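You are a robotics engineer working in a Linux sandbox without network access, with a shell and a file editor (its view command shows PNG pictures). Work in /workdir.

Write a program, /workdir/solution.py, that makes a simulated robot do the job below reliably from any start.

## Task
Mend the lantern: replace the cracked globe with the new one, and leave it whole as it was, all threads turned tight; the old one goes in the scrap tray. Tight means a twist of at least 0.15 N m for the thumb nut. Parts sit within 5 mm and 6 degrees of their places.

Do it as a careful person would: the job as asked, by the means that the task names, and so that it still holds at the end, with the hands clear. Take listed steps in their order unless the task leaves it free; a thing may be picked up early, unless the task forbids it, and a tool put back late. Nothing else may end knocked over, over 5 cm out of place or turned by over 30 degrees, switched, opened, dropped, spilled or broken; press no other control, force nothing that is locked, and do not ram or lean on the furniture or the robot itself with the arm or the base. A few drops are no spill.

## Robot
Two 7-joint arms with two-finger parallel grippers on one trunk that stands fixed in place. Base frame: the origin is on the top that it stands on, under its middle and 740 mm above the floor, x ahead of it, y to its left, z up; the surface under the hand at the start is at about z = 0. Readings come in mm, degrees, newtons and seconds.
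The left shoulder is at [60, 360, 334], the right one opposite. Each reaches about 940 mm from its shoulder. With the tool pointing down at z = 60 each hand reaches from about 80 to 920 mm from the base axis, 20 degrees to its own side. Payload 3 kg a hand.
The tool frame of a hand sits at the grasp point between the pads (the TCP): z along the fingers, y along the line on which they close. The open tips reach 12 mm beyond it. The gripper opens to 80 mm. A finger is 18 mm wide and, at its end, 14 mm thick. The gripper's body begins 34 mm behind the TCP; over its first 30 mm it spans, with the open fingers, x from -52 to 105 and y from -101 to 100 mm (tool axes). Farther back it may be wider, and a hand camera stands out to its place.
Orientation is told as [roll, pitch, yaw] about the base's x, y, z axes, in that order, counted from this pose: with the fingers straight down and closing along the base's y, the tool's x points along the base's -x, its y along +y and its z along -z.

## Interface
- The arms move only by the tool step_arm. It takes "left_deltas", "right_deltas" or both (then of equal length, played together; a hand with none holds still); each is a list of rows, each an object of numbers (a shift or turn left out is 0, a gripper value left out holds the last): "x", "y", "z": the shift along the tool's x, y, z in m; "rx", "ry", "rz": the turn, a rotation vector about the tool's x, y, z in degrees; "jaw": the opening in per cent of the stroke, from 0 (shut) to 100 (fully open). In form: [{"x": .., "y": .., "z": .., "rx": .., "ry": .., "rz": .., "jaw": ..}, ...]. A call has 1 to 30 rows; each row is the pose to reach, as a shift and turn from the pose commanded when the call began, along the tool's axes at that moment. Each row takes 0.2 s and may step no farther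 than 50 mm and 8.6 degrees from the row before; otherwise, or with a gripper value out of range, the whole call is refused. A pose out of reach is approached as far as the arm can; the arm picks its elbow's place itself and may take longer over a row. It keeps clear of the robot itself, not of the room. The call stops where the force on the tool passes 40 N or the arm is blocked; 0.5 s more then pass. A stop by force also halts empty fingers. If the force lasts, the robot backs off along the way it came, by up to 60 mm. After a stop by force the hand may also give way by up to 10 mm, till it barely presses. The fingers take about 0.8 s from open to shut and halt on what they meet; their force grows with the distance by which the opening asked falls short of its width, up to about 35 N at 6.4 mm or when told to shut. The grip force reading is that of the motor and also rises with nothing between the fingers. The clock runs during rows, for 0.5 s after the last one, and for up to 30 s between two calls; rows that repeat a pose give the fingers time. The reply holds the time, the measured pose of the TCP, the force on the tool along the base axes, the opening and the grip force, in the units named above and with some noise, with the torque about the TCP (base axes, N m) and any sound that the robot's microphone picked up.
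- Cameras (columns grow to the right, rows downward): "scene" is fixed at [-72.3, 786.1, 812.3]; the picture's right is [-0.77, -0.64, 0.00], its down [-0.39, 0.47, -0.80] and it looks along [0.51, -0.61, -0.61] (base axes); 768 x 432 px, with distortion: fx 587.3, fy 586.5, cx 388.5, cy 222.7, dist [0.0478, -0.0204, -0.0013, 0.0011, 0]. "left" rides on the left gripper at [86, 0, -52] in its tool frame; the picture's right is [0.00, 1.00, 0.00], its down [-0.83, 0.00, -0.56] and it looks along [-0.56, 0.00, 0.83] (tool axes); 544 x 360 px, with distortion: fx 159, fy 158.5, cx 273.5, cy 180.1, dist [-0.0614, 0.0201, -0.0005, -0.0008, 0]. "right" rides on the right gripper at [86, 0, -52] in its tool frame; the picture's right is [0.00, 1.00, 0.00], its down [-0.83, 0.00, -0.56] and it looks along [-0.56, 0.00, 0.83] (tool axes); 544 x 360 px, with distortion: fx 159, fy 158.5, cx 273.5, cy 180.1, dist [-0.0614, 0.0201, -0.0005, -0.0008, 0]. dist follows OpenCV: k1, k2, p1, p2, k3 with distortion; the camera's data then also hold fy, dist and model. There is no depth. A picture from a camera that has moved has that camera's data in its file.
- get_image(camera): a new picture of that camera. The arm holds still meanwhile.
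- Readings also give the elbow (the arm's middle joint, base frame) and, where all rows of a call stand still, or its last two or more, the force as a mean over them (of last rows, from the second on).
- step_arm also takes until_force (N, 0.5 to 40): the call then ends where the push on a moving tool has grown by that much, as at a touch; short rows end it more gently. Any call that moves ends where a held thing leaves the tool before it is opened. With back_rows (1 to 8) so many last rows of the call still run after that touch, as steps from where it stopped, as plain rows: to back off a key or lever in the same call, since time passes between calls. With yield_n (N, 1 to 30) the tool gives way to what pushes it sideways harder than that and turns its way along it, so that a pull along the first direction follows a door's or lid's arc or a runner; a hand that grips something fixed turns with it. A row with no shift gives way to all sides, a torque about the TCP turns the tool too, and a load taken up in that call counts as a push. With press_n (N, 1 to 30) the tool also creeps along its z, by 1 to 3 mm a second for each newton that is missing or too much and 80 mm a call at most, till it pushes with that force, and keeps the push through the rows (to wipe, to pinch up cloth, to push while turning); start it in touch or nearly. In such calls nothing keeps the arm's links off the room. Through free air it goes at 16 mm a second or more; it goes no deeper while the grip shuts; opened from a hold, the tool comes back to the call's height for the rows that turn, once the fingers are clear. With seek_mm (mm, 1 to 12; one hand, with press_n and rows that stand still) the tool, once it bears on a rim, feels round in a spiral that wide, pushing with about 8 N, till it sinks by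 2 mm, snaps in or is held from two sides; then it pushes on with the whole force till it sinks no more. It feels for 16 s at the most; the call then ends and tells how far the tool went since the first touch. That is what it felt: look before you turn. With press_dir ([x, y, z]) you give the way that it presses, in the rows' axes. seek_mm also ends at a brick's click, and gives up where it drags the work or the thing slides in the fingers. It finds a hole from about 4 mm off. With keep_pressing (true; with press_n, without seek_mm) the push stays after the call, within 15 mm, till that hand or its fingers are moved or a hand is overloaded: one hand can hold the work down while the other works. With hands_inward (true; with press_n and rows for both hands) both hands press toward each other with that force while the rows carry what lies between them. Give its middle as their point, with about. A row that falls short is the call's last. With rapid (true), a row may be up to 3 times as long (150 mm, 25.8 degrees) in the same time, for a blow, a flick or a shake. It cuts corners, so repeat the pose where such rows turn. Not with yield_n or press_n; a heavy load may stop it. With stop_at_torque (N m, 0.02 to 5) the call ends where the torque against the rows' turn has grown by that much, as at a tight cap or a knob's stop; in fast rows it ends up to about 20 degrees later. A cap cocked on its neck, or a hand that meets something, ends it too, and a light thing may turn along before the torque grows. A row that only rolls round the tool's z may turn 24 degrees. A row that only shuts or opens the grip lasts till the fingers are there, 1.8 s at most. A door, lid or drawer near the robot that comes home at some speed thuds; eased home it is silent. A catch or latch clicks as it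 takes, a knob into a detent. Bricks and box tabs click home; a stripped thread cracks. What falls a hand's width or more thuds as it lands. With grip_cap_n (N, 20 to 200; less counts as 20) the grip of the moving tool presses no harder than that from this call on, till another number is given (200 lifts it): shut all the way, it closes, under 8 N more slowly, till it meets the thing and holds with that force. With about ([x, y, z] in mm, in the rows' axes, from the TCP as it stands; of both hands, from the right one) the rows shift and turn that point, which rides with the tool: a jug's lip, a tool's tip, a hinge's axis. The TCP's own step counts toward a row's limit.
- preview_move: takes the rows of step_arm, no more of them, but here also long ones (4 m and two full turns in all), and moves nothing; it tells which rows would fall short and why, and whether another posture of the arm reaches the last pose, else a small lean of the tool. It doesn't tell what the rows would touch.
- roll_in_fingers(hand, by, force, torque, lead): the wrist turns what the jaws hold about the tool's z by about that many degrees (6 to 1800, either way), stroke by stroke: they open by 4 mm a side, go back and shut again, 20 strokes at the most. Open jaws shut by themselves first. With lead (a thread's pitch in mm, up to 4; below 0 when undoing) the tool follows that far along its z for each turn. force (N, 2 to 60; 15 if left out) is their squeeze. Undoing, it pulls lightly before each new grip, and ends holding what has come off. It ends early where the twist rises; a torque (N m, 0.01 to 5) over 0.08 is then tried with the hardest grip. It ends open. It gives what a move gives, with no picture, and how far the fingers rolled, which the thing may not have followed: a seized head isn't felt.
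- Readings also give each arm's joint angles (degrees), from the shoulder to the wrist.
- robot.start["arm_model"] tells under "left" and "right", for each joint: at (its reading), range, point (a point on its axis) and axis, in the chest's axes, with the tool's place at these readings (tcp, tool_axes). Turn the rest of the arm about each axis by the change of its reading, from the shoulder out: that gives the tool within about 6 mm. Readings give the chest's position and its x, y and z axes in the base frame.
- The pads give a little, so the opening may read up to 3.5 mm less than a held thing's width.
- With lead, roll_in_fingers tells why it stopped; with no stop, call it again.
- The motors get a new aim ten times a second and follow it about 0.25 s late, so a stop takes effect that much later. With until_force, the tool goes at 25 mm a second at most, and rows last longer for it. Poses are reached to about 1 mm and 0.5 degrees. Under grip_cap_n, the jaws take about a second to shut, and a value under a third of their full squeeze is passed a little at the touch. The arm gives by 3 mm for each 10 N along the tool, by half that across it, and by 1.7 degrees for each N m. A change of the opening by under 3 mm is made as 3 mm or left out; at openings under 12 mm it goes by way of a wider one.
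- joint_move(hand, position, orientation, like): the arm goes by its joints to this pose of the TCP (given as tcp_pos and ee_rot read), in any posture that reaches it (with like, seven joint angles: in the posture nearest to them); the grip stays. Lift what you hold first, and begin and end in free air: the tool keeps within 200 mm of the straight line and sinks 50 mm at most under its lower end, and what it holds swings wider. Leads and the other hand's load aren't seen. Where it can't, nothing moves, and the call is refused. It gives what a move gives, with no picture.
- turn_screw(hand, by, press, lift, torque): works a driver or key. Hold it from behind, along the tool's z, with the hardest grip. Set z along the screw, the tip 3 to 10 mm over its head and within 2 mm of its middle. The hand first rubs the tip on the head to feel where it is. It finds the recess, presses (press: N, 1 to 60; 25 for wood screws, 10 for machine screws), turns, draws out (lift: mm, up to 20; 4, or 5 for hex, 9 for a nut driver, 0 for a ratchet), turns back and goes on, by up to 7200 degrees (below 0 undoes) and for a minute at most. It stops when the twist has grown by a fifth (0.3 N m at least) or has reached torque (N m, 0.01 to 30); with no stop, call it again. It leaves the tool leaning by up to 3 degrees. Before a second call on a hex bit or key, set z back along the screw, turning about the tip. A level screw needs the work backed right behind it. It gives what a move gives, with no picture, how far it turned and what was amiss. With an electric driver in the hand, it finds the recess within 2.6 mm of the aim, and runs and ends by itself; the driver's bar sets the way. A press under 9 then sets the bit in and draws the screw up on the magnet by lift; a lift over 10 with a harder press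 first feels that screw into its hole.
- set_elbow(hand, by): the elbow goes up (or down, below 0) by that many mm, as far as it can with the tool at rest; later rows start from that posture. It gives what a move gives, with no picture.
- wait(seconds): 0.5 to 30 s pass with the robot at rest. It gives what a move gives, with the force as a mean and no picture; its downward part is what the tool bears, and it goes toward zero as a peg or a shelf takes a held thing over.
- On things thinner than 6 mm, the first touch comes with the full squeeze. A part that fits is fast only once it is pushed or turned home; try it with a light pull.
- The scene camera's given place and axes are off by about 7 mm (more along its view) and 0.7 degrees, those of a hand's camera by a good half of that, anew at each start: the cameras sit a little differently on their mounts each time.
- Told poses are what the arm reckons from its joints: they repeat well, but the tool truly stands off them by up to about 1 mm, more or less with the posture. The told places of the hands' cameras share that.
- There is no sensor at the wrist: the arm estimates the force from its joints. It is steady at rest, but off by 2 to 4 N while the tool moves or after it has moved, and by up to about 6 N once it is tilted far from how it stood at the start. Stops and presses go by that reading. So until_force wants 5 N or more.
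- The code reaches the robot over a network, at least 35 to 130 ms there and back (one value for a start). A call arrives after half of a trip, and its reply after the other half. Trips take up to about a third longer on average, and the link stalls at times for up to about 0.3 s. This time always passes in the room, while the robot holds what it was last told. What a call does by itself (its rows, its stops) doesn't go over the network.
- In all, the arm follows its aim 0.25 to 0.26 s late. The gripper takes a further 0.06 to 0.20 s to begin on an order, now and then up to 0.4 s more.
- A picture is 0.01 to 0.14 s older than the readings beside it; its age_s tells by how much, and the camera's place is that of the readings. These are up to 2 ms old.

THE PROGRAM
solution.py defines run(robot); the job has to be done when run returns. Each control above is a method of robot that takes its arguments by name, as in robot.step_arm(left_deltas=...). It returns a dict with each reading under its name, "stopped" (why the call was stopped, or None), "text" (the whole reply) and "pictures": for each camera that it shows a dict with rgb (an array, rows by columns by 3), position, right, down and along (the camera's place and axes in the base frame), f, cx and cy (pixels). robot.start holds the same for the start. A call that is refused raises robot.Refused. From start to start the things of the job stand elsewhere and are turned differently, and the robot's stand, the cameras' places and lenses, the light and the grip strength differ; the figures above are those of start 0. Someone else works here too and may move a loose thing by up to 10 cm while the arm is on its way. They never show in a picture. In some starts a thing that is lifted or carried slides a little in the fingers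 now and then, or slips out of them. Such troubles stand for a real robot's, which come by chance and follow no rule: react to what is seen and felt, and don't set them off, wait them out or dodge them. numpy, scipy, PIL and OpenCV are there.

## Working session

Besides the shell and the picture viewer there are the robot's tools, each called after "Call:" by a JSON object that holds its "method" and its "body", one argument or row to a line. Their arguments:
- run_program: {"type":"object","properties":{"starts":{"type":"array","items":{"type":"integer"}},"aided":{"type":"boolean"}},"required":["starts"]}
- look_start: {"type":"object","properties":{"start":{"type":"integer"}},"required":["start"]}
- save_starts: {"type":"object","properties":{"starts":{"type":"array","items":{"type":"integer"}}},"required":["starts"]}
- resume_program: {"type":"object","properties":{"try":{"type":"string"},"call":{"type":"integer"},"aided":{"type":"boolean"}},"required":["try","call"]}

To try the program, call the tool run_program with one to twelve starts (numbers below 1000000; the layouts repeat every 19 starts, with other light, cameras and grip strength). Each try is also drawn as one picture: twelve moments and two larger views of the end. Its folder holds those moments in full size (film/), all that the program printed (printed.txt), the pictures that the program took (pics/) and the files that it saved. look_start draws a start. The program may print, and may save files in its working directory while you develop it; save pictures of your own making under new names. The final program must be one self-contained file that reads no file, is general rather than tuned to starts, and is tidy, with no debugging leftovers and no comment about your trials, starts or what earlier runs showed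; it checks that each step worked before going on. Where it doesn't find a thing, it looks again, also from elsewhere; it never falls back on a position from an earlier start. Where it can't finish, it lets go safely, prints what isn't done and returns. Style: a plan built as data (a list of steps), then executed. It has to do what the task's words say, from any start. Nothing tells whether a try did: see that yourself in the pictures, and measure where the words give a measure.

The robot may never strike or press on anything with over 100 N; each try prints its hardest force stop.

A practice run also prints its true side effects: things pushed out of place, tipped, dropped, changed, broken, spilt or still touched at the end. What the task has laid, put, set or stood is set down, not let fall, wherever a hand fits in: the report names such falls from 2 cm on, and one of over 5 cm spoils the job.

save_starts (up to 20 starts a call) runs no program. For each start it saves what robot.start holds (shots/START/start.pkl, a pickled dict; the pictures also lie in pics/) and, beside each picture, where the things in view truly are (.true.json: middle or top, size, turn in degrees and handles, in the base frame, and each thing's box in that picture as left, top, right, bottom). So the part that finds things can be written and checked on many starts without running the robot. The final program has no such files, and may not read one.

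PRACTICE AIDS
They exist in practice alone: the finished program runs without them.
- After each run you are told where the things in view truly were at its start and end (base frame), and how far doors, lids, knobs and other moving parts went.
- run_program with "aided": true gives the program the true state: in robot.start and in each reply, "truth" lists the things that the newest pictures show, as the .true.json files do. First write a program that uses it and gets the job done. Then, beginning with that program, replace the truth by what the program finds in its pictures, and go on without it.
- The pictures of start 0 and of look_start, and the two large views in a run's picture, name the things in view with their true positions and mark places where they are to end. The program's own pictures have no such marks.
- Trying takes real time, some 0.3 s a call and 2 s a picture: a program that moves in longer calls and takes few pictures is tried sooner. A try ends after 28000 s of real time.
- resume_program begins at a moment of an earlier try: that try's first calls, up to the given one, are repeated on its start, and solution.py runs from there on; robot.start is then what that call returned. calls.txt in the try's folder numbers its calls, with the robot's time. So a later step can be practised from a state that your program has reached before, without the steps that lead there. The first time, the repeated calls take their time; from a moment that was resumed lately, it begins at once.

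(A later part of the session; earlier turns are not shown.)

```bash
cd /workdir; cat src/a_head.py src/b_arm.py src/c_parts.py
```

```text
"""Mend the lantern: take it apart, scrap the cracked globe, fit the new one, build it up again.

The right arm does the work and finds everything with its own camera. Lengths are in mm, angles in
degrees, places in the base frame. A hand pose is [x, y, z, azimuth, tilt]: the camera's side of the
hand faces the azimuth, and the fingers lean that way from straight down by the tilt.
"""
from contextlib import suppress
from dataclasses import dataclass, replace
from functools import cached_property, partial
from itertools import cycle, product

import cv2
import numpy as np
from scipy import ndimage
from scipy.spatial.transform import Rotation

UP = np.array([0.0, 0.0, 1.0])
FINGERS_DOWN = np.diag([-1.0, 1.0, -1.0])


class Trouble(Exception):
    """A step did not work out."""


class Slipped(Trouble):
    """The part is no longer in the fingers."""


# ---------------------------------------------------------------- poses and the arm's model

def wrap(angle):
    return (angle + 180.0) % 360.0 - 180.0


def unit(v):
    return v / np.maximum(np.linalg.norm(v, axis=-1, keepdims=True), 1e-9)


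def grid(*spans):
    return np.stack(np.meshgrid(*spans, indexing="ij"), -1).astype(float)


def heading(angle):
    return np.array([np.cos(np.radians(angle)), np.sin(np.radians(angle)), 0.0])


def bearing(v):
    return float(np.degrees(np.arctan2(v[1], v[0])))


def apart(a, b):
    """Distance as seen from above."""
    return np.hypot(a[..., 0] - b[..., 0], a[..., 1] - b[..., 1])


def tool_axes(azimuth, tilt):
    """The tool's axes as columns, for one hand pose or an array of them."""
    a, t = np.broadcast_arrays(np.radians(azimuth), np.radians(tilt))
    x = np.stack([np.cos(t) * np.cos(a), np.cos(t) * np.sin(a), np.sin(t)], -1)
    z = np.stack([np.sin(t) * np.cos(a), np.sin(t) * np.sin(a), -np.cos(t)], -1)
    return np.stack([x, np.cross(z, x), z], -1)


def make_pose(point, azimuth, tilt):
    shape = np.broadcast_shapes(np.shape(point)[:-1], np.shape(azimuth), np.shape(tilt))
    pose = np.empty(shape + (5,))
    pose[..., :3], pose[..., 3], pose[..., 4] = point, azimuth, tilt
    return pose


def drawn_back(pose, by):
    """The pose moved backward along the fingers."""
    return make_pose(pose[..., :3] - by * tool_axes(pose[..., 3], pose[..., 4])[..., 2], pose[..., 3], pose[..., 4])


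def at_height(pose, z):
    pose = np.array(pose, float)
    pose[..., 2] = z
    return pose


def raised(pose, by):
    return at_height(pose, pose[..., 2] + by)


class Chain:
    """Kinematics of one arm, for many postures at once."""

    # Spheres round the hand and wrist, in the tool frame: x, y, z, radius.
    HAND = np.array([[0, y, -64, 33] for y in (-72, -36, 0, 36, 72)]
                    + [[-34, 0, -50, 20], [90, 0, -64, 24], [55, 0, -85, 18],
                       [0, 0, -115, 48], [0, -55, -125, 36], [0, 0, -165, 50], [0, 0, -210, 54]], float)

    def __init__(self, start, hand):
        model = start["arm_model"][hand]
        chest, origin = np.array(start["chest axes"], float).T, np.array(start["chest position"], float)
        self.at, self.range = np.array(model["at"], float), np.array(model["range"], float)
        self.points = np.array(model["point"]) @ chest.T + origin
        self.axes = unit(np.array(model["axis"]) @ chest.T)
        self.tcp = chest @ model["tcp"] + origin
        self.tool = Rotation.from_matrix(chest @ np.array(model["tool_axes"]).T).as_matrix()
        self.shoulder = self.points[0]
        self.cross = np.cross(np.eye(3), self.axes[:, None])

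    def forward(self, q):
        """TCP, tool axes, joint points and joint axes for postures q (n by 7)."""
        angle = np.radians(q - self.at)[..., None, None]
        turns = np.eye(3) + np.sin(angle) * self.cross + (1 - np.cos(angle)) * (self.cross @ self.cross)
        rot, shift = np.eye(3)[None], np.zeros((len(q), 3))
        points, axes = np.empty((2, len(q), 7, 3))
        for j in range(7):
            points[:, j], axes[:, j] = rot @ self.points[j] + shift, rot @ self.axes[j]
            rot = rot @ turns[:, j]
            shift = points[:, j] - rot @ self.points[j]
        return rot @ self.tcp + shift, rot @ self.tool, points, axes

    def reach(self, q, poses, rounds):
        """Postures for the poses by least joint motion, as the arm finds them, and the miss in mm."""
        goal = tool_axes(poses[..., 3], poses[..., 4])
        for _ in range(rounds):
            tcp, tool, points, axes = self.forward(q)
            turn = Rotation.from_matrix(goal @ tool.transpose(0, 2, 1)).as_rotvec()
            error = np.concatenate([(poses[..., :3] - tcp) / 1000, turn], 1)
            jac = np.concatenate([np.cross(axes, tcp[:, None] - points) / 1000, axes], 2)
            step = jac @ np.linalg.solve(jac.transpose(0, 2, 1) @ jac + 1e-5 * np.eye(6), error[..., None])
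            step = np.degrees(step[..., 0])
            q = q + step * np.minimum(1, 20 / np.abs(step).max(1).clip(1e-9))[:, None]
            q = q.clip(self.range[:, 0], self.range[:, 1])
        return q, 1000 * np.linalg.norm(error * [1, 1, 1, 0.2, 0.2, 0.2], axis=1)

    def postures(self, poses):
        """Elbow-up postures for each pose: (index of the pose, joint angles)."""
        seeds = np.array([[-swing * 0.7, 30, swing, 110, wrist, 70, roll] for swing in (-45, 0, 45)
                          for wrist, roll in ((0, -90), (0, 30), (70, 30), (-70, -30))], float)
        index = np.repeat(np.arange(len(poses)), len(seeds))
        q = np.tile(seeds, (len(poses), 1))
        away = poses[index, :2] - self.shoulder[:2]
        q[:, 0] += np.degrees(np.arctan2(away[:, 1], away[:, 0])) * self.axes[0, 2]
        q, miss = self.reach(q, poses[index], 22)
        good = (miss < 0.5) & (self.margin(q) > 8) & (np.abs(q[:, 2]) < 85)
        index, q = index[good], q[good]
        _, first = np.unique(np.column_stack([index, np.round(q[:, [2, 4, 6]] / 30)]), axis=0, return_index=True)
        return index[first], q[first]

    def margin(self, q):
        return np.minimum(q - self.range[:, 0], self.range[:, 1] - q).min(-1)

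    def margin_ahead(self, q, new):
        """Degrees left to the limits that the joints move toward between two postures."""
        left = np.where(new > q, self.range[:, 1] - new, new - self.range[:, 0])
        return np.where(np.abs(new - q) > 0.3, left, 90).min(-1)

    def spheres(self, q, opening):
        """Centres and radii of spheres that cover the hand and, the last nine, the forearm."""
        tcp, tool, points, axes = self.forward(q)
        fingers = [[0, side * (opening / 2 + out), z, radius] for side in (-1, 1)
                   for out, z, radius in ((7, 3, 9), (16, -18, 12))]
        hand = np.vstack([self.HAND, fingers])
        wrist, along, pin = points[:, 4], axes[:, 4], axes[:, 5]
        arm = [(wrist - 25 * pin, 56), (wrist + 25 * pin, 56), (wrist + 75 * pin, 56),
               (wrist - 90 * along + 85 * pin, 42), (wrist - 170 * along + 55 * pin, 48),
               (wrist - 240 * along, 62), (wrist - 320 * along, 64),
               (points[:, 3] + 55 * axes[:, 3], 64), (points[:, 3] - 55 * axes[:, 3], 64)]
        centres = tcp[:, None] + hand[:, :3] @ tool.transpose(0, 2, 1)
        return (np.concatenate([centres, np.stack([c for c, _ in arm], 1)], 1),
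                np.concatenate([hand[:, 3], [r for _, r in arm]]))


class Arm:
    """Moves one arm and keeps its latest readings."""

    def __init__(self, robot, hand):
        self.robot, self.hand, self.reply = robot, hand, robot.start
        self.chain = Chain(robot.start, hand)

    def read(self, name):
        return np.array(self.reply[f"{self.hand}_{name}"], float)

    @property
    def joints(self):
        return self.read("joint angles")

    @property
    def width(self):
        return float(self.read("gripper_width"))

    @property
    def tcp(self):
        return self.read("tcp_pos")

    @property
    def axes(self):
        return Rotation.from_euler("xyz", self.read("ee_rot"), degrees=True).as_matrix() @ FINGERS_DOWN

    @property
    def pose(self):
        axes = self.axes
        facing = np.cross(UP, axes[:, 1])
        return make_pose(self.tcp, bearing(facing), np.degrees(np.arctan2(axes[:, 2] @ unit(facing), -axes[2, 2])))

    def call(self, name, **arguments):
        try:
            self.reply = getattr(self.robot, name)(**arguments)
        except self.robot.Refused as refusal:
            raise Trouble(f"{name} was refused: {refusal}") from refusal
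        if "left the tool" in (self.reply["stopped"] or ""):
            raise Slipped("it slipped out of the fingers")
        return self.reply["stopped"]

    def rows(self, rows, **options):
        return self.call("step_arm", **{f"{self.hand}_deltas": rows}, **options)

    def try_move(self, *poses, step=30.0, opening=None, **options):
        """Go straight from pose to pose, at most `step` a row. Returns why it stopped, or None.

        The turn to the first pose takes the shorter way round; later ones are taken as written.
        """
        way = np.array(poses, float)
        last = self.pose
        last[3] = way[0, 3] - wrap(way[0, 3] - last[3])
        path = []
        for k, pose in enumerate(way):
            span = pose - last
            if k < len(way) - 1 and np.abs(span).max() < 1.5:
                continue
            count = int(np.ceil(max(np.linalg.norm(span[:3]) / step, np.linalg.norm(span[3:]) / 7.0, 1)))
            path += [last + span * n / count for n in range(1, count + 1)]
            last = pose
        while path:
            tcp, axes, rows, first = self.tcp, self.axes, [], path[0]
            while path and len(rows) < 30 and np.abs(path[0] - first)[3:].sum() < 160:
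                pose = path.pop(0)
                turn = Rotation.from_matrix(axes.T @ tool_axes(*pose[3:])).as_rotvec(degrees=True)
                values = [*(axes.T @ (pose[:3] - tcp) / 1000), *turn]
                rows.append(dict(zip(("x", "y", "z", "rx", "ry", "rz"), map(float, values))))
                if opening is not None:
                    rows[-1]["jaw"] = opening / 0.8
            stopped = self.rows(rows, **options)
            if stopped:
                return stopped
            if np.linalg.norm(self.tcp - pose[:3]) > 5 or np.abs(wrap(self.pose - pose)[3:]).max() > 3:
                return "it fell short"
        return None

    def move(self, *poses, **options):
        stopped = self.try_move(*poses, **options)
        if stopped:
            raise Trouble(f"the {self.hand} arm did not get there: {stopped}")

    def settle(self, pose, within=0.3):
        """Correct the pose until it is met closely."""
        for _ in range(4):
            turn = Rotation.from_matrix(self.axes.T @ tool_axes(*pose[3:])).magnitude()
            if np.linalg.norm(self.tcp - pose[:3]) < within and np.degrees(turn) < within:
                break
            self.move(pose)

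    def jaws(self, opening):
        self.rows([{"jaw": opening / 0.8}])

    def swing_to(self, q):
        """Go by the joints to this posture."""
        tcp, tool, _, _ = self.chain.forward(q[None])
        angles = Rotation.from_matrix(tool[0] @ FINGERS_DOWN).as_euler("xyz", degrees=True)
        stopped = self.call("joint_move", hand=self.hand, position=tcp[0].tolist(),
                            orientation=angles.tolist(), like=q.tolist())
        if stopped:
            raise Trouble(f"the {self.hand} arm did not get there: {stopped}")


# ---------------------------------------------------------------- the lantern's parts

ROD_TOP = 258.5
NUT_HOME = 248.2   # height of the nut's foot when it is screwed down
TRAY_FLOOR = 4.0
LEANING_ON_THE_ROD = 50   # the nut rests at this angle on the cap when it has toppled off the rod's tip
ON_ITS_SIDE = 30.0   # a part that would be set down with more lean than this is laid on its side
SIDE_TILT = 65.0   # the rod would meet the palm of a hand that took the guard or a globe from above


@dataclass(frozen=True)
class Shape:
    """A round body. Circles: (radius, height) of its edges. Solids: (low, high, their radii, bore)."""
    circles: tuple
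    solids: tuple = ()

    @property
    def radius(self):
        return max(radius for radius, _ in self.circles)

    @property
    def height(self):
        return max(height for _, height in self.circles)

    def with_on_top(self, other, seat):
        return Shape(self.circles + tuple((radius, height + seat) for radius, height in other.circles),
                     self.solids + tuple((low + seat, high + seat, *rest) for low, high, *rest in other.solids))


@dataclass(frozen=True, eq=False)
class Part:
    name: str
    shape: Shape
    colour: str
    patch: tuple            # radius and height of a ring on it that has this colour
    seat: float             # height of its foot where it is put on the lantern
    tip: float              # the fingertips reach down to this height over its foot
    width: float            # opening of the fingers on it
    opening: float          # opening to come and go with
    tilt: float = 0.0
    short: float = 3.0      # a leaning hand stays up to this far short of its axis
    foot_tip: float = 0.0   # the fingertips reach up to this height when they come from its foot
    slack: float = 12.0     # it is home when it bears within this height over its seat
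    period: float = 0.0     # it goes back turned as it was, give or take this angle (0: any turn will do)
    leans: tuple = (0, 90)  # it can rest with its axis at these angles to the vertical
    two_way: bool = False   # both ends are alike
    plain: tuple = ()       # circles on its top that show no edge, where its underside would
    outline: tuple = ()     # circles that span its silhouette, if its colour sets that off well


BASE = Shape(((41.3, 117), (26, 122.5), (63.5, 48.5), (63.5, 0)),
             ((0, 48.5, 63.5, 63.5, 0), (48.5, 80, 63.5, 40, 0), (112, 117, 41.3, 41.3, 0)))
GLASS = Shape(((29.2, 82), (29.2, 48), (29.2, 34), (29.2, 0)))

NUT = Part("thumb nut",
           Shape(((3, 14), (11.5, 14), (12.5, 5), (7, 0), (3, 0)), ((5, 13.5, 12.5, 12.5, 0), (0, 5, 7, 7, 0))),
           "brass", patch=(7.5, 9.5), seat=254.3, tip=2.5, width=23.7, opening=46,
           foot_tip=12.3, slack=2.1, leans=(0, 90, 180), plain=((6.5, 14), (7.3, 14), (8, 14)),
           outline=((11.5, 14), (12.5, 13), (12.5, 5), (7, 0)))
CAP = Part("vent cap", Shape(((3.5, 16), (23, 17), (23, 0), (3.5, 1)), ((0, 17, 23, 23, 5),)),
           "grey", patch=(14, 8.5), seat=231.5, tip=2.5, width=44.6, opening=70,
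           period=360, two_way=True)
SHADE = Part("lantern shade",
             Shape(((54, 2.2), (10.8, 24), (3.5, 23)), ((0, 12, 54, 11, 5), (12, 24, 10.8, 10.8, 5))),
             "green", patch=(38, 6), seat=208, tip=13.5, width=21.2, opening=48, period=360, leans=(0,))
GUARD = Part("globe guard",
             Shape(((21, 97.5), (36.4, 86.5), (36.5, 3), (32.5, 3)),
                   ((84, 97.5, 24, 24, 21), (82, 86.5, 36.4, 36.4, 21))),
             "grey", patch=(22.5, 93), seat=118, tip=87.8, width=47.5, opening=80, tilt=SIDE_TILT,
             foot_tip=16, period=90, leans=(0, 90, 138, 180))
NEW_GLOBE = Part("new globe", GLASS, "grey", patch=(29, 41), seat=118, tip=60, width=57, opening=80,
                 tilt=SIDE_TILT, short=0, slack=2.1, two_way=True)
OLD_GLOBE = replace(NEW_GLOBE, name="cracked globe")


@dataclass(frozen=True)
class Lie:
    """How a round thing lies: the middle of its foot, and the direction from foot to top."""
    foot: np.ndarray
    axis: np.ndarray

    @property
    def lean(self):
        return float(np.degrees(np.arccos(np.clip(self.axis[2], -1, 1))))

    @property
    def on_side(self):
        return abs(self.axis[2]) < 0.98

    def at(self, height):
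        return self.foot + height * self.axis

    def ring(self, radius, height, count=24):
        first = unit(np.cross(self.axis, np.eye(3)[np.abs(self.axis).argmin()]))
        angle = np.linspace(0, 2 * np.pi, count, endpoint=False)[:, None]
        return self.at(height) + radius * (np.cos(angle) * first + np.sin(angle) * np.cross(self.axis, first))

    def lowest(self, shape):
        slope = np.hypot(*self.axis[:2])
        return min(self.at(height)[2] - radius * slope for radius, height in shape.circles + ((0, 0),))


def standing(foot):
    return Lie(np.array(foot, float), UP)


def resting(part, spot, axis):
    """The part on the surface at `spot`, with its coloured ring over that spot."""
    lie = Lie(spot - part.patch[1] * axis, axis)
    return Lie(lie.foot + UP * (spot[2] - lie.lowest(part.shape)), axis)


def tip_depth(tilt):
    """How far the fingertips' lowest edge lies under the TCP."""
    return 12 * abs(np.cos(np.radians(tilt))) + 9 * abs(np.sin(np.radians(tilt)))


def tip_lead(tilt):
    """How far that edge lies ahead of the TCP."""
    return 12 * abs(np.sin(np.radians(tilt))) - 9 * abs(np.cos(np.radians(tilt)))


def body_depth(tilt):
    """How far the rest of the hand reaches under the TCP."""
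    return (Chain.HAND[:, 3] - Chain.HAND[:, :3] @ tool_axes(0, tilt)[2]).max()


@dataclass(frozen=True)
class Hold:
    """A part in the fingers: its foot and axis in the tool frame."""
    part: Part
    foot: np.ndarray
    axis: np.ndarray

    @classmethod
    def of(cls, part, lie, tcp, axes):
        return cls(part, (lie.foot - tcp) @ axes, lie.axis @ axes)

    @classmethod
    def planned(cls, part, lie, azimuth, tilt, short):
        """The hold of a hand that takes the part across its round side, at the end that faces the hand."""
        axes = tool_axes(azimuth, tilt)
        level = cls.of(part, lie, lie.foot, axes).level
        along = part.tip + tip_depth(level) if abs(level) < 100 else part.foot_tip - tip_depth(level)
        short = max(short, min(tip_lead(level), part.short))
        tcp = lie.at(along) + short * np.sign(round(level)) * np.cross(axes[:, 1], lie.axis)
        tcp[2] = max(tcp[2], lie.lowest(part.shape) + max(tip_depth(tilt), body_depth(tilt)) + 1.5)
        return cls.of(part, lie, tcp, axes)

    @property
    def level(self):
        """The hand's tilt at which the part is upright."""
        return float(np.degrees(np.arctan2(self.axis[0], -self.axis[2])))

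    def lie(self, tcp, axes):
        return Lie(tcp + axes @ self.foot, axes @ self.axis)

    def pose(self, foot, azimuth, tilt):
        return make_pose(foot - tool_axes(azimuth, tilt) @ self.foot, azimuth, tilt)

    @cached_property
    def landing(self):
        """How the part is set down: upright, or else on its side, as nearly as the hand's bulk allows.

        Gives the degrees that it falls short by, the hand's tilt and the height of the part's foot.
        """
        options = []
        for tilt in np.arange(-50, 80) + self.level % 1:
            lie = self.lie(np.zeros(3), tool_axes(0, tilt))
            height = -lie.lowest(self.part.shape)
            if height > body_depth(tilt) + 1:
                options.append((min(lie.lean, ON_ITS_SIDE + abs(lie.lean - 90)), tilt, height + lie.foot[2]))
        return min(options)

    @property
    def lands_upright(self):
        return self.landing[0] < ON_ITS_SIDE

    def down_on(self, spot, azimuth):
        """The hand's pose that stands the part on the spot, or lays it down with its coloured ring over it."""
        _, tilt, height = self.landing
        ring = self.part.patch[1] * tool_axes(azimuth, tilt) @ self.axis * [1, 1, 0]
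        return self.pose(spot + UP * height - (0 if self.lands_upright else ring), azimuth, tilt)
```

```bash
cd /workdir; cat src/e_view.py src/f_world.py
```

```text
# ---------------------------------------------------------------- pictures

HAND_ROW = 296   # from this row on, a picture shows the gripper's body


def ramp(values, zero, one):
    return ((values - zero) / (one - zero)).clip(0, 1)


@dataclass
class Camera:
    mount: np.ndarray         # shift and turn from its told place to its true one
    wood: np.ndarray = None   # the hue of the table top as this camera sees it


class View:
    """A picture of the hand's camera, with its edges and colours."""

    def __init__(self, picture, arm, camera):
        self.picture, self.camera = picture, camera
        self.position = np.array(picture["position"], float)
        self.axes = np.column_stack([picture[name] for name in ("right", "down", "along")])
        self.open = np.ones(picture["rgb"].shape[:2], np.float32)
        self.hide_hand(arm)
        rgb = cv2.GaussianBlur(picture["rgb"].astype(np.float32), (0, 0), 0.7)
        hue = np.log(rgb[..., :2] + 4) - np.log(rgb[..., 1:] + 4)
        if camera.wood is None:
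            table = grid(range(150, 600, 10), range(-400, 100, 10), [0]).reshape(-1, 3)
            camera.wood = np.median(self.sample(hue, self.project(table)), 0)
        red, yellow = np.moveaxis(hue - camera.wood, -1, 0)
        glare = ramp(rgb[..., 1], 200, 220) * ramp(rgb[..., 1] - rgb[..., 2], 45, 75)
        brass = ramp(yellow - 0.7 * red.clip(0), 0.12, 0.35) * ramp(red, -0.45, -0.3)
        self.colours = {"wood": ramp(np.abs(red), 0.13, 0.09) * ramp(yellow, -0.15, -0.10) * ramp(yellow, 0.3, 0.2),
                        "green": ramp(red, -0.4, -0.55),
                        "red": ramp(red, 0.25, 0.45),
                        "brass": np.maximum(brass, glare),
                        "grey": ramp(red + yellow, -0.08, -0.3) * ramp(red, -0.55, -0.4) * ramp(red, 0.25, 0.1)}
        grain = unit(np.exp([camera.wood.sum(), camera.wood[1], 0]).astype(np.float32))
        plain = rgb - 0.6 * (rgb @ grain)[..., None] * grain
        self.slopes = [cv2.Sobel(plain, cv2.CV_32F, *order) / 8 for order in ((1, 0), (0, 1))]

    def hide(self, points):
        corners = cv2.convexHull(self.project(points).clip(-500, 1000).astype(np.int32))
        cv2.fillConvexPoly(self.open, corners, 0)

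    def hide_hand(self, arm):
        def box(*spans):
            return arm.tcp + grid(*spans).reshape(-1, 3) @ arm.axes.T

        for side in (-1, 1):
            inner = arm.width / 2
            tip = box((-11, 11), side * np.array([inner - 1, inner + 16]), (-10, 13))
            self.hide(tip)
            self.hide(np.vstack([box((-11, 11), side * np.array([inner + 1, inner + 17]), (-8, 8)),
                                 box((-12, 14), side * np.array([inner + 4, inner + 42]), (-36, -30))]))
        self.open[HAND_ROW:] = 0

    def project(self, points, shift=0.0):
        """Column and row of points; far off the picture for those behind the camera."""
        mount = self.camera.mount + shift
        ray = (points - self.position) @ self.axes - mount[..., :3]
        ray = ray - np.cross(np.radians(mount[..., 3:]), ray)
        x, y = np.moveaxis((ray[..., :2] / ray[..., 2:].clip(1e-3)).clip(-3, 3), -1, 0)
        picture = self.picture
        k1, k2, p1, p2, k3 = picture["dist"]
        r2 = x * x + y * y
        gain = 1 + r2 * (k1 + r2 * (k2 + r2 * k3))
        column = picture["cx"] + picture["f"] * (x * gain + 2 * p1 * x * y + p2 * (r2 + 2 * x * x))
        row = picture["cy"] + picture["fy"] * (y * gain + 2 * p2 * x * y + p1 * (r2 + 2 * y * y))
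        return np.where(ray[..., 2:] > 1, np.stack([column, row], -1), -1000)

    @staticmethod
    def sample(image, pixels):
        flat = pixels.reshape(-1, 2).astype(np.float32)
        block = np.pad(flat, ((0, 1024 - len(flat) % 1024), (0, 0))).reshape(-1, 1024, 2)
        values = cv2.remap(image, block, None, cv2.INTER_LINEAR).reshape(-1, *image.shape[2:])
        return values[:len(flat)].reshape(pixels.shape[:-1] + image.shape[2:])

    def shows(self, colour, points):
        """How much each point has this colour, and how far it is in sight."""
        pixels = self.project(points)
        return self.sample(self.colours[colour], pixels), self.sample(self.open, pixels)

    def hide_part(self, shape, lie):
        self.hide(np.vstack([lie.ring(radius + 2, height) for radius, height in shape.circles]))

    def edge(self, pixels, normals):
        """How much more the colour changes along the normals than across them."""
        gx, gy = (self.sample(slope, pixels) for slope in self.slopes)
        nx, ny = normals[..., :1], normals[..., 1:]
        return (np.linalg.norm(gx * nx + gy * ny, axis=-1) - np.linalg.norm(gy * nx - gx * ny, axis=-1)).clip(0)

    def contrast(self, colour, bodies):
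        """How much more of the colour lies just inside than outside the outlines of bodies (n by points by 3).

        Gives that for each side of each outline, and how far the side is in sight.
        """
        pixels, ways = self.project(bodies), np.array([heading(angle)[:2] for angle in range(0, 360, 15)])
        outermost = np.take_along_axis(pixels, (pixels @ ways.T).argmax(1)[..., None], 1)
        offsets = np.arange(-2.5, 3)
        across = outermost[:, :, None] + offsets[:, None] * ways[:, None]
        return self.sample(self.colours[colour], across) @ -np.sign(offsets) / 3, self.sample(self.open, across).min(-1)


class Match:
    """Lays the circles of a round shape onto the edges in some views.

    A try is 11 numbers: a shift of the foot along `basis`, a turn about the first two directions
    of the basis, and a change of the camera's mount.
    """

    def __init__(self, views, shape, lie, basis=None):
        self.views, self.lie = views, lie
        self.basis = np.eye(3) if basis is None else basis
        points = np.vstack([lie.ring(radius, height, int(np.clip(2 * radius, 16, 60))) - lie.foot
                            for radius, height in shape.circles])
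        tangents = unit(np.cross(lie.axis, points))
        shown = [~self.covered(shape, points, view) for view in views]
        self.outlines = [np.stack([points[keep], points[keep] + tangents[keep] / 10]) for keep in shown]

    def covered(self, shape, points, view):
        """Which points the shape itself hides from the camera."""
        toward = unit(view.position - self.lie.foot - points)
        rise = toward @ self.lie.axis + 1e-9
        hidden = np.zeros(len(points), bool)
        for low, high, low_radius, high_radius, bore in shape.solids:
            crossings = (np.linspace(low + 0.3, high - 0.3, 8) - (points @ self.lie.axis)[:, None]) / rise[:, None]
            way = np.hstack([crossings, np.tile(np.geomspace(2, 80, 10), (len(points), 1))]).clip(0)
            ray = points[:, None] + way[..., None] * toward[:, None]
            height = ray @ self.lie.axis
            radius = np.linalg.norm(ray - height[..., None] * self.lie.axis, axis=-1)
            wall = np.interp(height, [low, high], [low_radius, high_radius]) - 0.1
            hidden |= ((height > low + 0.1) & (height < high - 0.1) & (radius < wall) & (radius > bore + 0.1)).any(1)
        return hidden

    def placed(self, tries):
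        turns = Rotation.from_rotvec(tries[:, 3:5] @ self.basis[:2], degrees=True).as_matrix()
        return self.lie.foot + tries[:, :3] @ self.basis, turns

    def trace(self, tries):
        """For each view: the view, pixels and normals of the outline (tries by points by 2)."""
        feet, turns = self.placed(tries)
        for view, outline in zip(self.views, self.outlines):
            points = feet[:, None] + outline[:, None] @ turns.transpose(0, 2, 1)
            pixels, ahead = view.project(points, tries[:, None, 5:])
            yield view, pixels, unit(ahead - pixels)[..., ::-1] * [1, -1]

    def scores(self, tries):
        """The share of the outline in sight that lies on an edge."""
        total, count = 0.0, 15.0
        for view, pixels, normals in self.trace(tries):
            seen, edge = view.sample(view.open, pixels), view.edge(pixels, normals)
            total, count = total + (seen * edge / (edge + 2.5)).sum(1), count + seen.sum(1)
        return total / count

    def scan(self, *spans):
        """The best try of a grid over the first numbers, and its score."""
        tries = np.pad(grid(*spans).reshape(-1, len(spans)), ((0, 0), (0, 11 - len(spans))))
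        scores = self.scores(tries)
        return tries[scores.argmax()], scores.max()

    def refine(self, first, spread, reaches=(2.5, 2, 1.5, 1.5)):
        """Draw the outline to the nearest edges; `spread` tells how far each number may stray."""
        spread = np.pad(np.array(spread, float), (0, 11 - len(spread)))
        now = first
        for reach in reaches:
            offsets = np.arange(-reach, reach + 0.1, 0.25)
            slopes, misses, weights = [], [], []
            for view, pixels, normals in self.trace(now + np.vstack([np.zeros(11), np.eye(11) / 100])):
                normal = normals[0]
                across = pixels[0, :, None] + offsets[:, None] * normal[:, None]
                edge = view.edge(across, normal[:, None]) * view.sample(view.open, across)
                best = (edge * np.exp(-0.25 * (offsets / reach) ** 2)).argmax(1)
                peak = edge.max(1) * (np.abs(offsets[best]) < reach - 0.1)
                slopes.append(100 * ((pixels[1:] - pixels[0]) * normal).sum(-1).T * spread)
                misses.append(offsets[best])
                weights.append(peak / (peak + 4) * view.sample(view.open, pixels[0]))
            slope, miss, weight = map(np.concatenate, (slopes, misses, weights))
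            strayed, step = (now - first) / spread.clip(1e-9), np.zeros(11)
            for scale in (2.0, 1.0, 0.6, 0.4):
                trust = weight / (1 + ((miss - slope @ step) / scale) ** 2) ** 2
                step = np.linalg.solve(slope.T * trust @ slope + np.eye(11), slope.T * trust @ miss - strayed)
            now = now + step * spread
        return now

    def result(self, best):
        """The lie of a try, and its score."""
        feet, turns = self.placed(best[None])
        return Lie(feet[0], turns[0] @ self.lie.axis), float(self.scores(best[None])[0])


# ---------------------------------------------------------------- what stands where

CELL = 5.0
CELLS = grid(np.arange(-100, 900, CELL), np.arange(-700, 700, CELL), [0])[:, :, 0]
FIXED_HEIGHT = 270.0   # whatever stands at or beyond the table's edges is taken to be this high
SURE = 0.3             # the score from which a match counts
BEYOND_DOUBT = 0.42    # the score that ends a search


def votes(views, colour, height, blur):
    """How much most views show this colour at that height over each cell; NaN where none sees it."""
    shares = []
    for view in views:
        share, seen = view.shows(colour, CELLS + UP * height)
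        share, seen = (ndimage.gaussian_filter(image, blur / CELL) for image in (share * seen, seen))
        shares.append(np.where(seen > 0.6, share / seen.clip(0.1), np.nan))
    shares = np.sort(shares, 0)
    return np.take_along_axis(shares, ((np.isfinite(shares).sum(0) - 1) // 3).clip(0)[None], 0)[0]


def peaks(scores, count, spacing, least):
    scores, found = np.nan_to_num(scores), []
    while len(found) < count and scores.max() > least:
        found.append(CELLS[np.unravel_index(scores.argmax(), scores.shape)].copy())
        scores = np.where(apart(CELLS, found[-1]) < spacing, least, scores)
    return found


def span(reach, step):
    return step * np.arange(-round(reach / step), round(reach / step) + 1)


def upright_basis(axis):
    across = unit(np.cross(UP, axis + [1e-6, 0, 0]))
    return np.array([UP, across, np.cross(UP, across)])


def any_axes(leans, part):
    """The directions of the part's axis at these angles to the vertical."""
    yaws = np.arange(0, 180 if part.two_way else 360, 7.5 if part.tilt else 15)
    return [-tool_axes(yaw + 180, lean)[:, 2] for lean in leans for yaw in (yaws if lean % 180 else [0])]


def on_lantern(foot):
    return foot[2] > 110


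def colour_share(views, part, lie):
    share, seen = np.hstack([view.shows(part.colour, lie.ring(*part.patch)) for view in views])
    return (share * seen).sum() / (seen.sum() + 1)


def likeness(views, part, lie, edge_score):
    """The score of the edges, lessened for edges on a plain face and where the part's colour is not there."""
    if part.plain:
        edge_score -= Match(views, Shape(part.plain, part.shape.solids), lie).scores(np.zeros((1, 11)))[0] / 2
    return edge_score * (0.4 + 0.6 * ramp(colour_share(views, part, lie), 0.03, 0.3))


def outline_scores(views, part, lie, shifts):
    """How well the part's silhouette fits the views, for each shift of its lie."""
    bodies = np.vstack([lie.ring(*circle) for circle in part.outline]) + shifts[:, None]
    contrast, seen = np.concatenate([view.contrast(part.colour, bodies) for view in views], -1)
    return (contrast * seen).sum(1) / (seen.sum(1) + 2)


def fit_outline(views, part, lie):
    """The lie of a part on its side at which its silhouette fits best, and a score on the scale of `likeness`."""
    for reach, step, swings in ((24, 3, [0]), (3, 1, [0, -6, 6]), (1, 0.5, [0, -3, 3])):
        shifts, found = grid(span(reach, step), span(reach, step), [0]).reshape(-1, 3), []
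        for swing in swings:
            axis = turned(lie.axis, swing)
            swung = Lie(lie.at(part.patch[1]) - part.patch[1] * axis, axis)
            scores = outline_scores(views, part, swung, shifts) - abs(swing) / 400
            found.append((Lie(swung.foot + shifts[scores.argmax()], axis), scores.max()))
        lie, score = best_of(found)
    return lie, 0.8 * score - 0.1


def best_of(found):
    return max(found, key=lambda item: item[1], default=(None, 0.0))


def tray_outline(margin):
    """Points round the tray's rim, in its own axes."""
    half = np.array([75.0, 60.0, 0.0]) + [margin, margin, 0]
    corners = half * [[1, 1, 0], [-1, 1, 0], [-1, -1, 0], [1, -1, 0], [1, 1, 0]]
    return np.vstack([np.linspace(a, b, 9, endpoint=False) for a, b in zip(corners, corners[1:])])


def turned(points, yaw):
    return points @ Rotation.from_euler("z", yaw, degrees=True).as_matrix().T


class World:
    """What is known of the table and the things on it."""

    def __init__(self):
        self.lantern = self.tray = self.tray_yaw = self.free = self.wall = None
        self.stack = {OLD_GLOBE: OLD_GLOBE.seat, GUARD: GUARD.seat, SHADE: SHADE.seat, CAP: CAP.seat, NUT: NUT_HOME}
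        self.loose = {}                 # part: how it lies on the table
        self.lost = {NEW_GLOBE: None}   # part: where it was last
        self.avoided = []               # spots where something was in the way
        self.background = []            # views of the table before anything was put on it

    def lie(self, part):
        return standing(self.lantern + UP * self.stack[part]) if part in self.stack else self.loose[part]

    def drop(self, part):
        """Forget where a part is."""
        for record in (self.stack, self.loose, self.lost):
            record.pop(part, None)

    def lose(self, part, last):
        self.drop(part)
        self.lost[part] = last

    def place(self, part, lie):
        self.drop(part)
        if on_lantern(lie.foot) and not lie.on_side and apart(lie.foot, self.lantern) < 5:
            self.stack[part] = lie.foot[2]
        else:
            self.loose[part] = lie

    def in_tray(self, point):
        return bool((np.abs(turned(point - self.tray, -self.tray_yaw)[:2]) < [70, 55]).all())

    def surface(self, point):
        """Where a loose part rests at this place: on the cap, in the tray or on the table."""
        if CAP in self.stack and apart(point, self.lantern) < CAP.shape.radius + 10:
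            return np.append(point[:2], NUT_HOME)
        return np.append(point[:2], TRAY_FLOOR * self.in_tray(point))

    def lantern_shape(self, without=None):
        shape = BASE
        for part, seat in self.stack.items():
            if part != without:
                shape = shape.with_on_top(part.shape, seat)
        return shape

    def posts(self, without=None):
        """Upright cylinders that cover the things on the table: x, y, radius, top, bottom."""
        body = [(64, 55, 0), (52, 75, 0), (40, 85, 0), (42, 125, 95), (12, 185, 0), (4, ROD_TOP, 0)]
        body += [(part.shape.radius, seat + part.shape.height, seat)
                 for part, seat in self.stack.items() if part != without]
        posts = [(*self.lantern[:2], *size) for size in body]
        posts += [(x, y, 4, 30, 0) for x, y, _ in self.tray + turned(tray_outline(-2), self.tray_yaw)]
        posts += [(x, y, 30, 30, 0) for x, y, _ in self.avoided]
        for part, lie in self.loose.items():
            if part != without:
                radius, height = part.shape.radius, part.shape.height
                top = max(lie.foot[2], lie.at(height)[2]) + radius * np.hypot(*lie.axis[:2])
                posts += [(*lie.at(share * height)[:2], radius, top, 0) for share in (0.2, 0.8)]
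        return posts

    def neighbour(self, part):
        """The loose part that stands most in the way to this one, if any does."""
        gaps = {other: apart(lie.foot, self.lie(part).foot) - other.shape.radius - other.shape.height / 2
                for other, lie in self.loose.items() if other != part and not self.in_tray(lie.foot)}
        return min((other for other in gaps if gaps[other] < 110), key=gaps.get, default=None)

    @staticmethod
    def cell(points):
        index = ((points[..., :2] - CELLS[0, 0, :2]) / CELL).round().astype(int).clip(0, np.array(CELLS.shape[:2]) - 1)
        return index[..., 0], index[..., 1]

    def room_at(self, points):
        """Distance from the table's edges and from what is fixed on it."""
        return self.free[self.cell(points)]

    # Finding things in pictures.

    def map_table(self, views):
        """The table is what can be reached from the lantern without crossing anything large and grey."""
        blocked = (np.nan_to_num(votes(views, "grey", 40, 10), nan=1) > 0.25) & (apart(CELLS, self.lantern) > 85)
        patches, _ = ndimage.label(blocked)
        blocked &= np.bincount(patches.ravel())[patches] * CELL ** 2 > 130 ** 2
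        regions, _ = ndimage.label(ndimage.binary_opening(~blocked, np.ones((9, 9))))
        table = regions == regions[self.cell(self.lantern)]
        self.free = CELL * ndimage.distance_transform_edt(np.pad(table, 1))[1:-1, 1:-1]
        self.wall = CELLS[self.free > 100, 0].max() + 100

    def match_lantern(self, views, near, reach, step):
        """The lantern's foot and the score. The fine fit leaves out the guard, which has play on its seat."""
        match = Match(views, self.lantern_shape(), standing(near))
        first, _ = match.scan(span(reach, step), span(reach, step))
        best = match.refine(first, [step, step])
        firm = Match(views, self.lantern_shape(without=GUARD), standing(near))
        return firm.result(firm.refine(best, [1.5, 1.5]))[0].foot, match.result(best)[1]

    def note_lantern(self, foot, score):
        """Take a new sighting; the better it agrees with those before, the more it is averaged with them."""
        if score < SURE:
            raise Trouble("the lantern is not in sight")
        known = foot if self.lantern is None else self.lantern
        self.lantern = known + np.interp(apart(foot, known), [1, 3], [0.4, 1]) * (foot - known)

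    def find_lantern(self, views):
        found = [self.match_lantern(views, spot, 36, 3) for spot in peaks(votes(views, "green", 40, 20), 3, 70, 0.2)]
        self.note_lantern(*best_of(found))

    def follow_lantern(self, views):
        self.note_lantern(*self.match_lantern(views, self.lantern, 6, 1.5))

    def find_tray(self, views):
        """The tray is where its rim has red on the inside only."""
        outlines = np.stack([tray_outline(-6), tray_outline(6)]) + UP * 30

        def best(centres, yaw):
            points = centres[:, None, None] + turned(outlines, yaw)
            red, seen = np.stack([view.shows("red", points) for view in views], 1)
            scores = ((red[:, :, 0] - red[:, :, 1]) * seen.min(2)).sum((0, 2)) / (seen.min(2).sum((0, 2)) + 10)
            return scores.max(), tuple(centres[scores.argmax()]), yaw

        offsets = grid(span(48, 4), span(48, 4), [0]).reshape(-1, 3)
        spots = peaks(votes(views, "red", 20, 40), 1, 1, 0.1)
        found = [best(spot + offsets, yaw) for spot in spots for yaw in range(0, 180, 6)]
        score, centre, yaw = max(found, default=(0, None, None))
        if score < SURE:
            raise Trouble("the scrap tray is not in sight")
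        self.tray, self.tray_yaw = np.array(centre), yaw

    def likely_spots(self, views, part):
        """Places on the table that have the part's colour and belong to nothing else."""
        height, blur = min(part.shape.height / 2, part.patch[1]), part.shape.radius / 1.7
        scores = votes(views, part.colour, height, blur)
        if self.background:
            scores -= ndimage.maximum_filter(np.nan_to_num(votes(self.background, part.colour, height, blur)), 7)
        scores[(self.free < part.shape.radius / 2) | (apart(CELLS, self.lantern) < 60 + part.shape.radius / 2)] = 0
        if part.colour == "grey":
            for other, lie in self.loose.items():
                scores[apart(CELLS, lie.at(other.shape.height / 2)) < other.shape.radius + 10] = 0
        if self.lost[part] is not None:
            scores /= 1 + apart(CELLS, self.lost[part]) / 300
        return peaks(scores, 5, 1.3 * part.shape.radius + 10, 0.03)

    def match_lie(self, views, part, near, axes):
        """The best way for the part to rest on the table about `near`, and its score."""
        rough, found = [], []
        for axis in axes:
            lie = resting(part, self.surface(near), axis)
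            if part.outline and lie.on_side:
                found.append(fit_outline(views, part, lie))
            else:
                match = Match(views, part.shape, lie, upright_basis(axis))
                rough.append((match, *match.scan([0], span(24, 2), span(24, 2))))
        for match, first, _ in sorted(rough, key=lambda item: -item[2])[:5]:
            lie, score = match.result(match.refine(first, [0.2, 3, 3, 5 * match.lie.on_side], (3.5, 2.5, 2, 1.5)))
            if part.outline:
                score *= 0.5 + 0.5 * ramp(outline_scores(views, part, lie, np.zeros((1, 3)))[0], 0.35, 0.6)
            found.append((lie, likeness(views, part, lie, score)))
        return best_of(found)

    def match_any_lie(self, views, part, near):
        """The same for a part that may lie any way. One on its side is tried again from each of its ends."""
        leans = part.leans + (LEANING_ON_THE_ROD,) * bool(on_lantern(self.surface(near)))
        found = [self.match_lie(views, part, near, any_axes(leans, part))]
        lie = found[0][0]
        if lie.on_side and not part.outline:
            found += [self.match_lie(views, part, lie.at(height), [lie.axis * [way, way, 1]])
                      for height, way in ((0, -1), (part.shape.height, 1))]
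        return max(found, key=lambda item: item[1] + colour_share(views, part, item[0]) / 2)

    def match_on_rod(self, views, part, expected):
        """The height at which the part best fits onto the rod, and the score."""
        found = []
        for height in np.arange(NUT_HOME if part == NUT else part.seat, part.seat + 6.5, 2):
            match = Match(views, part.shape, standing(self.lantern + UP * height), upright_basis(UP))
            lie, score = match.result(match.refine(np.zeros(11), [0.7, 0.7, 0.7]))
            found.append((float(lie.foot[2]), likeness(views, part, lie, score)))
        return max(found, key=lambda item: item[1] - abs(item[0] - expected) / 150)

    def note_missing(self, view):
        """Names the things at whose places the view shows the bare table, and forgets where such parts are."""
        def bare(colour, points):
            (own, seen), (wood, _) = view.shows(colour, points), view.shows("wood", points)
            return (wood * seen * ramp(own, 0.25, 0.05)).mean()

        probes = [("lantern", "green", standing(self.lantern).ring(55, 40)),
                  ("scrap tray", "red", self.tray + turned(tray_outline(-10), self.tray_yaw) + UP * 20)]
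        gone = [name for name, colour, points in probes if bare(colour, points) > 0.25]
        for part, lie in list(self.loose.items()):
            if lie.lean < 10 and bare(part.colour, lie.ring(*part.patch)) > 0.65:
                self.lose(part, lie.foot)
                gone.append(part.name)
        return gone
```

```bash
cd /workdir; cat src/d_plan.py
```

```text
# ---------------------------------------------------------------- routes

TRAVEL_HEIGHT = 400.0
BACK_OFF = 70.0
AZIMUTHS = np.arange(0.0, 360.0, 15.0)
# Upright cylinders that belong to the robot: x, y, radius, top. The first is the working arm's own base.
OWN_POSTS = [(60, -360, 90, 420), (0, 0, 50, 130), (60, 0, 30, 125), (-25, 0, 30, 300), (-65, 0, 30, 500),
             (-110, 0, 35, 900), (60, 360, 95, 140), (60, 360, 60, 720), (10, 305, 50, 390), (110, 415, 50, 390)]
AMPLE = np.repeat([30.0, 12.0, 40.0], [len(Chain.HAND), 4, 9])   # gaps for the hand, the fingers and the forearm
GOOD_ROOM, LEAST_ROOM = 0.3, -0.1
# Shapes of a carry: the share of the way that slopes, the least height of the rest, and the cost.
ARCS = np.array([[0.4, 0, 0], [0, 0, 0.03], [0, 240, 0.2]])


@dataclass(frozen=True)
class Route:
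    """Poses to go through. Its room to joint limits and to what stands about is 1 if ample, 0 if none."""
    way: np.ndarray = None
    posture: np.ndarray = None   # joint angles at the first pose
    room: float = -np.inf
    merit: float = -np.inf
    hold: Hold = None
    goal: np.ndarray = None


def best_route(routes):
    return max(routes, key=lambda route: route.merit, default=Route())


def free_lift(lie):
    """How far a part has to rise from here before it may go sideways."""
    if on_lantern(lie.foot):
        return max(ROD_TOP + 18 - lie.foot[2], 0.0)
    return 40.0 if lie.lean < 10 else 80.0


def outside(across, above):
    """Distance from a cylinder, given those from its side and its top; below 0 inside."""
    return np.hypot(across.clip(0), above.clip(0)) + np.maximum(across, above).clip(max=0)


class Routes:
    """Finds ways for the arm."""

    def __init__(self, chain, world):
        self.chain, self.world = chain, world
        self.failed = []   # grasps that did not work out

    def clearance(self, q, part, hold, working):
        """Room round the arm and what it holds. A hand that is `working` on the lantern may come near it."""
        world = self.world
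        centres, radii = self.chain.spheres(q, part.opening if part else 80.0)
        heights, forearm = centres[..., 2], np.arange(len(radii)) >= len(radii) - 9
        gaps = np.minimum(outside(world.room_at(centres), heights - FIXED_HEIGHT), world.wall - centres[..., 0])
        gaps[:, forearm] = np.minimum(gaps, heights)[:, forearm]
        room, lowest = ((gaps - radii) / AMPLE).min(1), (heights - radii).min()
        if hold:
            tcp, tool, _, _ = self.chain.forward(q)
            foot = tcp + tool @ hold.foot - UP * part.shape.radius * apart(tool @ hold.axis, UP)[:, None]
            room = np.minimum(room, outside(world.room_at(foot) - part.shape.radius, foot[:, 2] - FIXED_HEIGHT) / 15)
            lowest = min(lowest, foot[:, 2].min())
        for index, post in enumerate(np.array([(*post, 0) for post in OWN_POSTS] + world.posts(without=part))):
            radius, top, bottom = post[2:]
            if top < lowest - 40:
                continue
            gaps = outside(apart(centres, post) - radius, np.maximum(heights - top, bottom - heights)) - radii
            gaps /= AMPLE if top > 45 else AMPLE.clip(max=15)
            hand = gaps[:, ~forearm].min(1)
            if hold:
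                hand = np.minimum(hand, outside(apart(foot, post) - radius - part.shape.radius, foot[:, 2] - top) / 15)
            if not (working and apart(post, world.lantern) < 1):
                room = np.minimum(room, hand)
            if index:
                room = np.minimum(room, gaps[:, forearm].min(1))
        return room

    def follow(self, q, ways, part=None, hold=None, working=False):
        """Follow ways (n by k by 5) from postures q. Returns room, degrees of joint travel, last postures."""
        room, travel = np.ones(len(q)), np.zeros(len(q))
        for a, b in zip(ways.transpose(1, 0, 2)[:-1], ways.transpose(1, 0, 2)[1:]):
            count = int(np.ceil(max(np.linalg.norm((b - a)[:, :3], axis=1).max() / 45,
                                    np.abs(b - a)[:, 3:].max() / 14, 1)))
            for k in range(1, count + 1):
                new, miss = self.chain.reach(q, a + (b - a) * k / count, 3)
                travel += np.abs(new - q).max(1)
                q, margin = new, self.chain.margin_ahead(q, new)
                room = np.minimum.reduce([room, (margin - 4) / 22 - 2 * (miss > 4), (q[:, 3] - 32) / 20,
                                          self.clearance(q, part, hold, working)])
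        return room, travel, q

    def posture(self, pose, now):
        """A posture for a pose in free air, not far from the present one."""
        _, q = self.chain.postures(pose[None])
        if not len(q):
            raise Trouble("a lookout is out of reach")
        return q[(self.chain.margin(q).clip(max=25) * 8 - np.abs(q[:, 2]) - np.abs(q - now).max(1) / 3).argmax()]

    def circuit(self, spot, stations):
        """The best way down to a spot and through stations (distance, turn, tilt) that point at it."""
        poses = [drawn_back(make_pose(spot, AZIMUTHS + turn, tilt), distance) for distance, turn, tilt in stations]
        ways = np.stack([at_height(poses[0], TRAVEL_HEIGHT), *poses, at_height(poses[-1], TRAVEL_HEIGHT)], 1)
        index, q = self.chain.postures(ways[:, 0])
        if not len(q):
            return Route()
        room, travel, _ = self.follow(q, ways[index])
        merit = room - (travel + np.abs(q[:, 2])) / 1000
        return best_route(map(Route, ways[index], q, room, merit))

    def carries(self, hold, q, starts, goals, turn):
        """Ways on from lifted poses to set the part down at one of the goals, best turned by `turn`.

        Returns for each the index of its start, the way, the goal, its room and its cost.
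        """
        part, working = hold.part, on_lantern(goals[0])
        keeps_turn = working and part.period and turn is not None
        turns = np.arange(-360.0, 361.0, 30.0) + (wrap(turn) if keeps_turn else 0)
        *picks, by = grid(range(len(q)), range(len(goals)), range(len(ARCS)),
                          turns[np.abs(turns) <= 270]).reshape(-1, 4).T
        index, choice, arc = np.array(picks, int)
        first, goal, (slope, least, arc_cost) = starts[index], np.array(goals)[choice], ARCS[arc].T
        down = hold.down_on(goal, first[:, 3] + by)
        over, back = raised(down, free_lift(standing(goals[0]))), drawn_back(down, BACK_OFF)
        top = np.maximum.reduce([first[:, 2], over[:, 2], least])
        vias = [at_height(end + (slope * (end[:, 2] < top))[:, None] * (other - end), top)
                for end, other in ((first, over), (over, first))]
        ways = np.stack([first, *vias, over, down, back, at_height(back, TRAVEL_HEIGHT)], 1)
        room, travel, last = self.follow(q[index], ways[:, :4], part, hold)
        room_down, _, last = self.follow(last, ways[:, 3:5], part, hold, working)
        room_away, _, _ = self.follow(last, ways[:, 4:], part, None, working)
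        cost = travel / 1000 + arc_cost + 0.15 * choice + hold.landing[0] / 25
        if not hold.lands_upright:   # the hand will have to lean both ways there to stand it up
            leans = np.stack([make_pose(down[:, :3], down[:, 3], tilt) for tilt in (down[:, 4], -25, 50)], 1)
            cost += 1 - self.follow(last, leans, part)[0].clip(-1)
        if keeps_turn:
            cost += 0.9 * (np.abs(wrap((by - turn) * 360 / part.period)) > 1)
        return index, ways, goal, np.minimum.reduce([room, room_down, room_away]), cost

    def way_out(self, grasp, lie):
        """Where a part is taken first: straight up, or back along the fingers from beside something tall."""
        world, back = self.world, 0.0
        if not (on_lantern(lie.foot) or world.in_tray(lie.foot)):
            back = BACK_OFF * (min(apart(lie.foot, world.lantern) - 64, world.room_at(lie.foot)) < 90)
        return at_height(drawn_back(grasp, back), grasp[..., 2] + free_lift(lie))

    def carry(self, hold, q, start, goals, turn):
        """The best way on with a part in the hand."""
        lifted = self.way_out(start, hold.lie(start[:3], tool_axes(*start[3:])))
        _, _, q = self.follow(q[None], np.array([[start, lifted]]))
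        _, ways, goal, room, cost = self.carries(hold, q, lifted[None], goals, turn)
        best = (room - cost - 10 * (room < LEAST_ROOM)).argmax()
        return Route(ways[best], q[0], room[best], room[best] - cost[best], hold, goal[best])

    def fetch(self, part, lie, goals, turn=None, azimuths=AZIMUTHS, tilt=None, short=0.0):
        """The best way to a part, from one of the azimuths, that also leads on to one of the goals."""
        tilt = part.tilt if tilt is None else tilt
        hold = Hold.planned(part, lie, azimuths[0], tilt, short)
        grasp = hold.pose(lie.foot, azimuths, tilt)
        near = drawn_back(grasp, BACK_OFF)
        ways = np.stack([at_height(near, TRAVEL_HEIGHT), near, grasp, self.way_out(grasp, lie)], 1)
        index, q = self.chain.postures(ways[:, 0])
        if not len(q):
            return Route()
        ways = ways[index]
        room, travel, last = self.follow(q, ways, part, working=on_lantern(lie.foot))
        if room.max() < LEAST_ROOM:
            return Route()
        cost = (travel / 4 + np.abs(q[:, 2])) / 1000
        for failed in self.failed:
            cost += 0.4 * (np.abs(wrap(ways[:, 2] - failed)).max(1) < 20)
        keep = np.argsort(cost - room)[:24 // len(goals)]
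        index, _, goal, room_on, cost_on = self.carries(hold, last[keep], ways[keep, -1], goals, turn)
        index = keep[index]
        room = np.minimum(room[index], room_on)
        merit = room - cost[index] - cost_on - 10 * (room < LEAST_ROOM)
        best = merit.argmax()
        return Route(ways[index[best]], q[index[best]], room[best], merit[best], hold, goal[best])

    def rescue(self, part, lie):
        """The best way to take a part that is tipped or hemmed in, so as to stand it on an open spot.

        A small one that lies too close to something for that is taken anyhow, and put down as it lay.
        """
        world, goals = self.world, self.spots(part, 200)[:3]
        lump = standing(world.surface(lie.at(part.shape.height / 2)))
        if on_lantern(lump.foot):   # the rod beside it has to stay out of the fingers
            return self.fetch(part, lump, goals, None, bearing(lump.foot - world.lantern) + np.array([0.0, 180.0]))
        tilts = (-28.0, -10.0, 10.0, 30.0, 40.0, 50.0) + (SIDE_TILT,) * bool(part.tilt)
        sides = bearing(lie.axis) + np.array([[0.0], [180.0]]) if lie.on_side else [AZIMUTHS]
        route = best_route(self.fetch(part, lie, goals, None, azimuths, tilt)
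                           for azimuths, tilt in product(sides, tilts))
        if route.room < GOOD_ROOM / 2 and not part.tilt:
            goals = [goal for goal in goals if apart(goal, lump.foot) > 50] or goals
            anyhow = best_route(self.fetch(part, lump, goals, None, AZIMUTHS, tilt, short)
                                for tilt, short in product(tilts, (0.0, 6.0)))
            if anyhow.room > route.room + 0.1:
                return anyhow
        return route

    def spots(self, part, wished, shunned=()):
        """Free spots within easy reach, the best first: near the lantern, but `wished` away from anything tall."""
        world = self.world
        posts = world.posts(without=part) + [(*spot[:2], 30, 90, 0) for spot in (world.tray, *shunned)]
        posts += [(*last[:2], 100, other.shape.height, 0) for other, last in world.lost.items() if last is not None]
        to_tall, to_low = world.free - 20, np.inf
        for post in np.array(posts, float):
            gaps = apart(CELLS, post) - post[2]
            if post[3] > 45:
                to_tall = np.minimum(to_tall, gaps)
            else:
                to_low = np.minimum(to_low, gaps)
        lack = np.maximum((150 if part.tilt else 120) - to_tall, part.shape.radius + 40 - to_low)
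        stretch = np.abs(apart(CELLS, self.chain.shoulder) - 520) - 110
        faults = 25 * lack.clip(0) + 4 * (wished - to_tall).clip(0) + 2 * stretch.clip(0) + apart(CELLS, world.lantern)
        return peaks(-faults, 4, 110, -faults.min() - 350)

    def parking(self, part, *shunned):
        return self.spots(part, 0, shunned)
```

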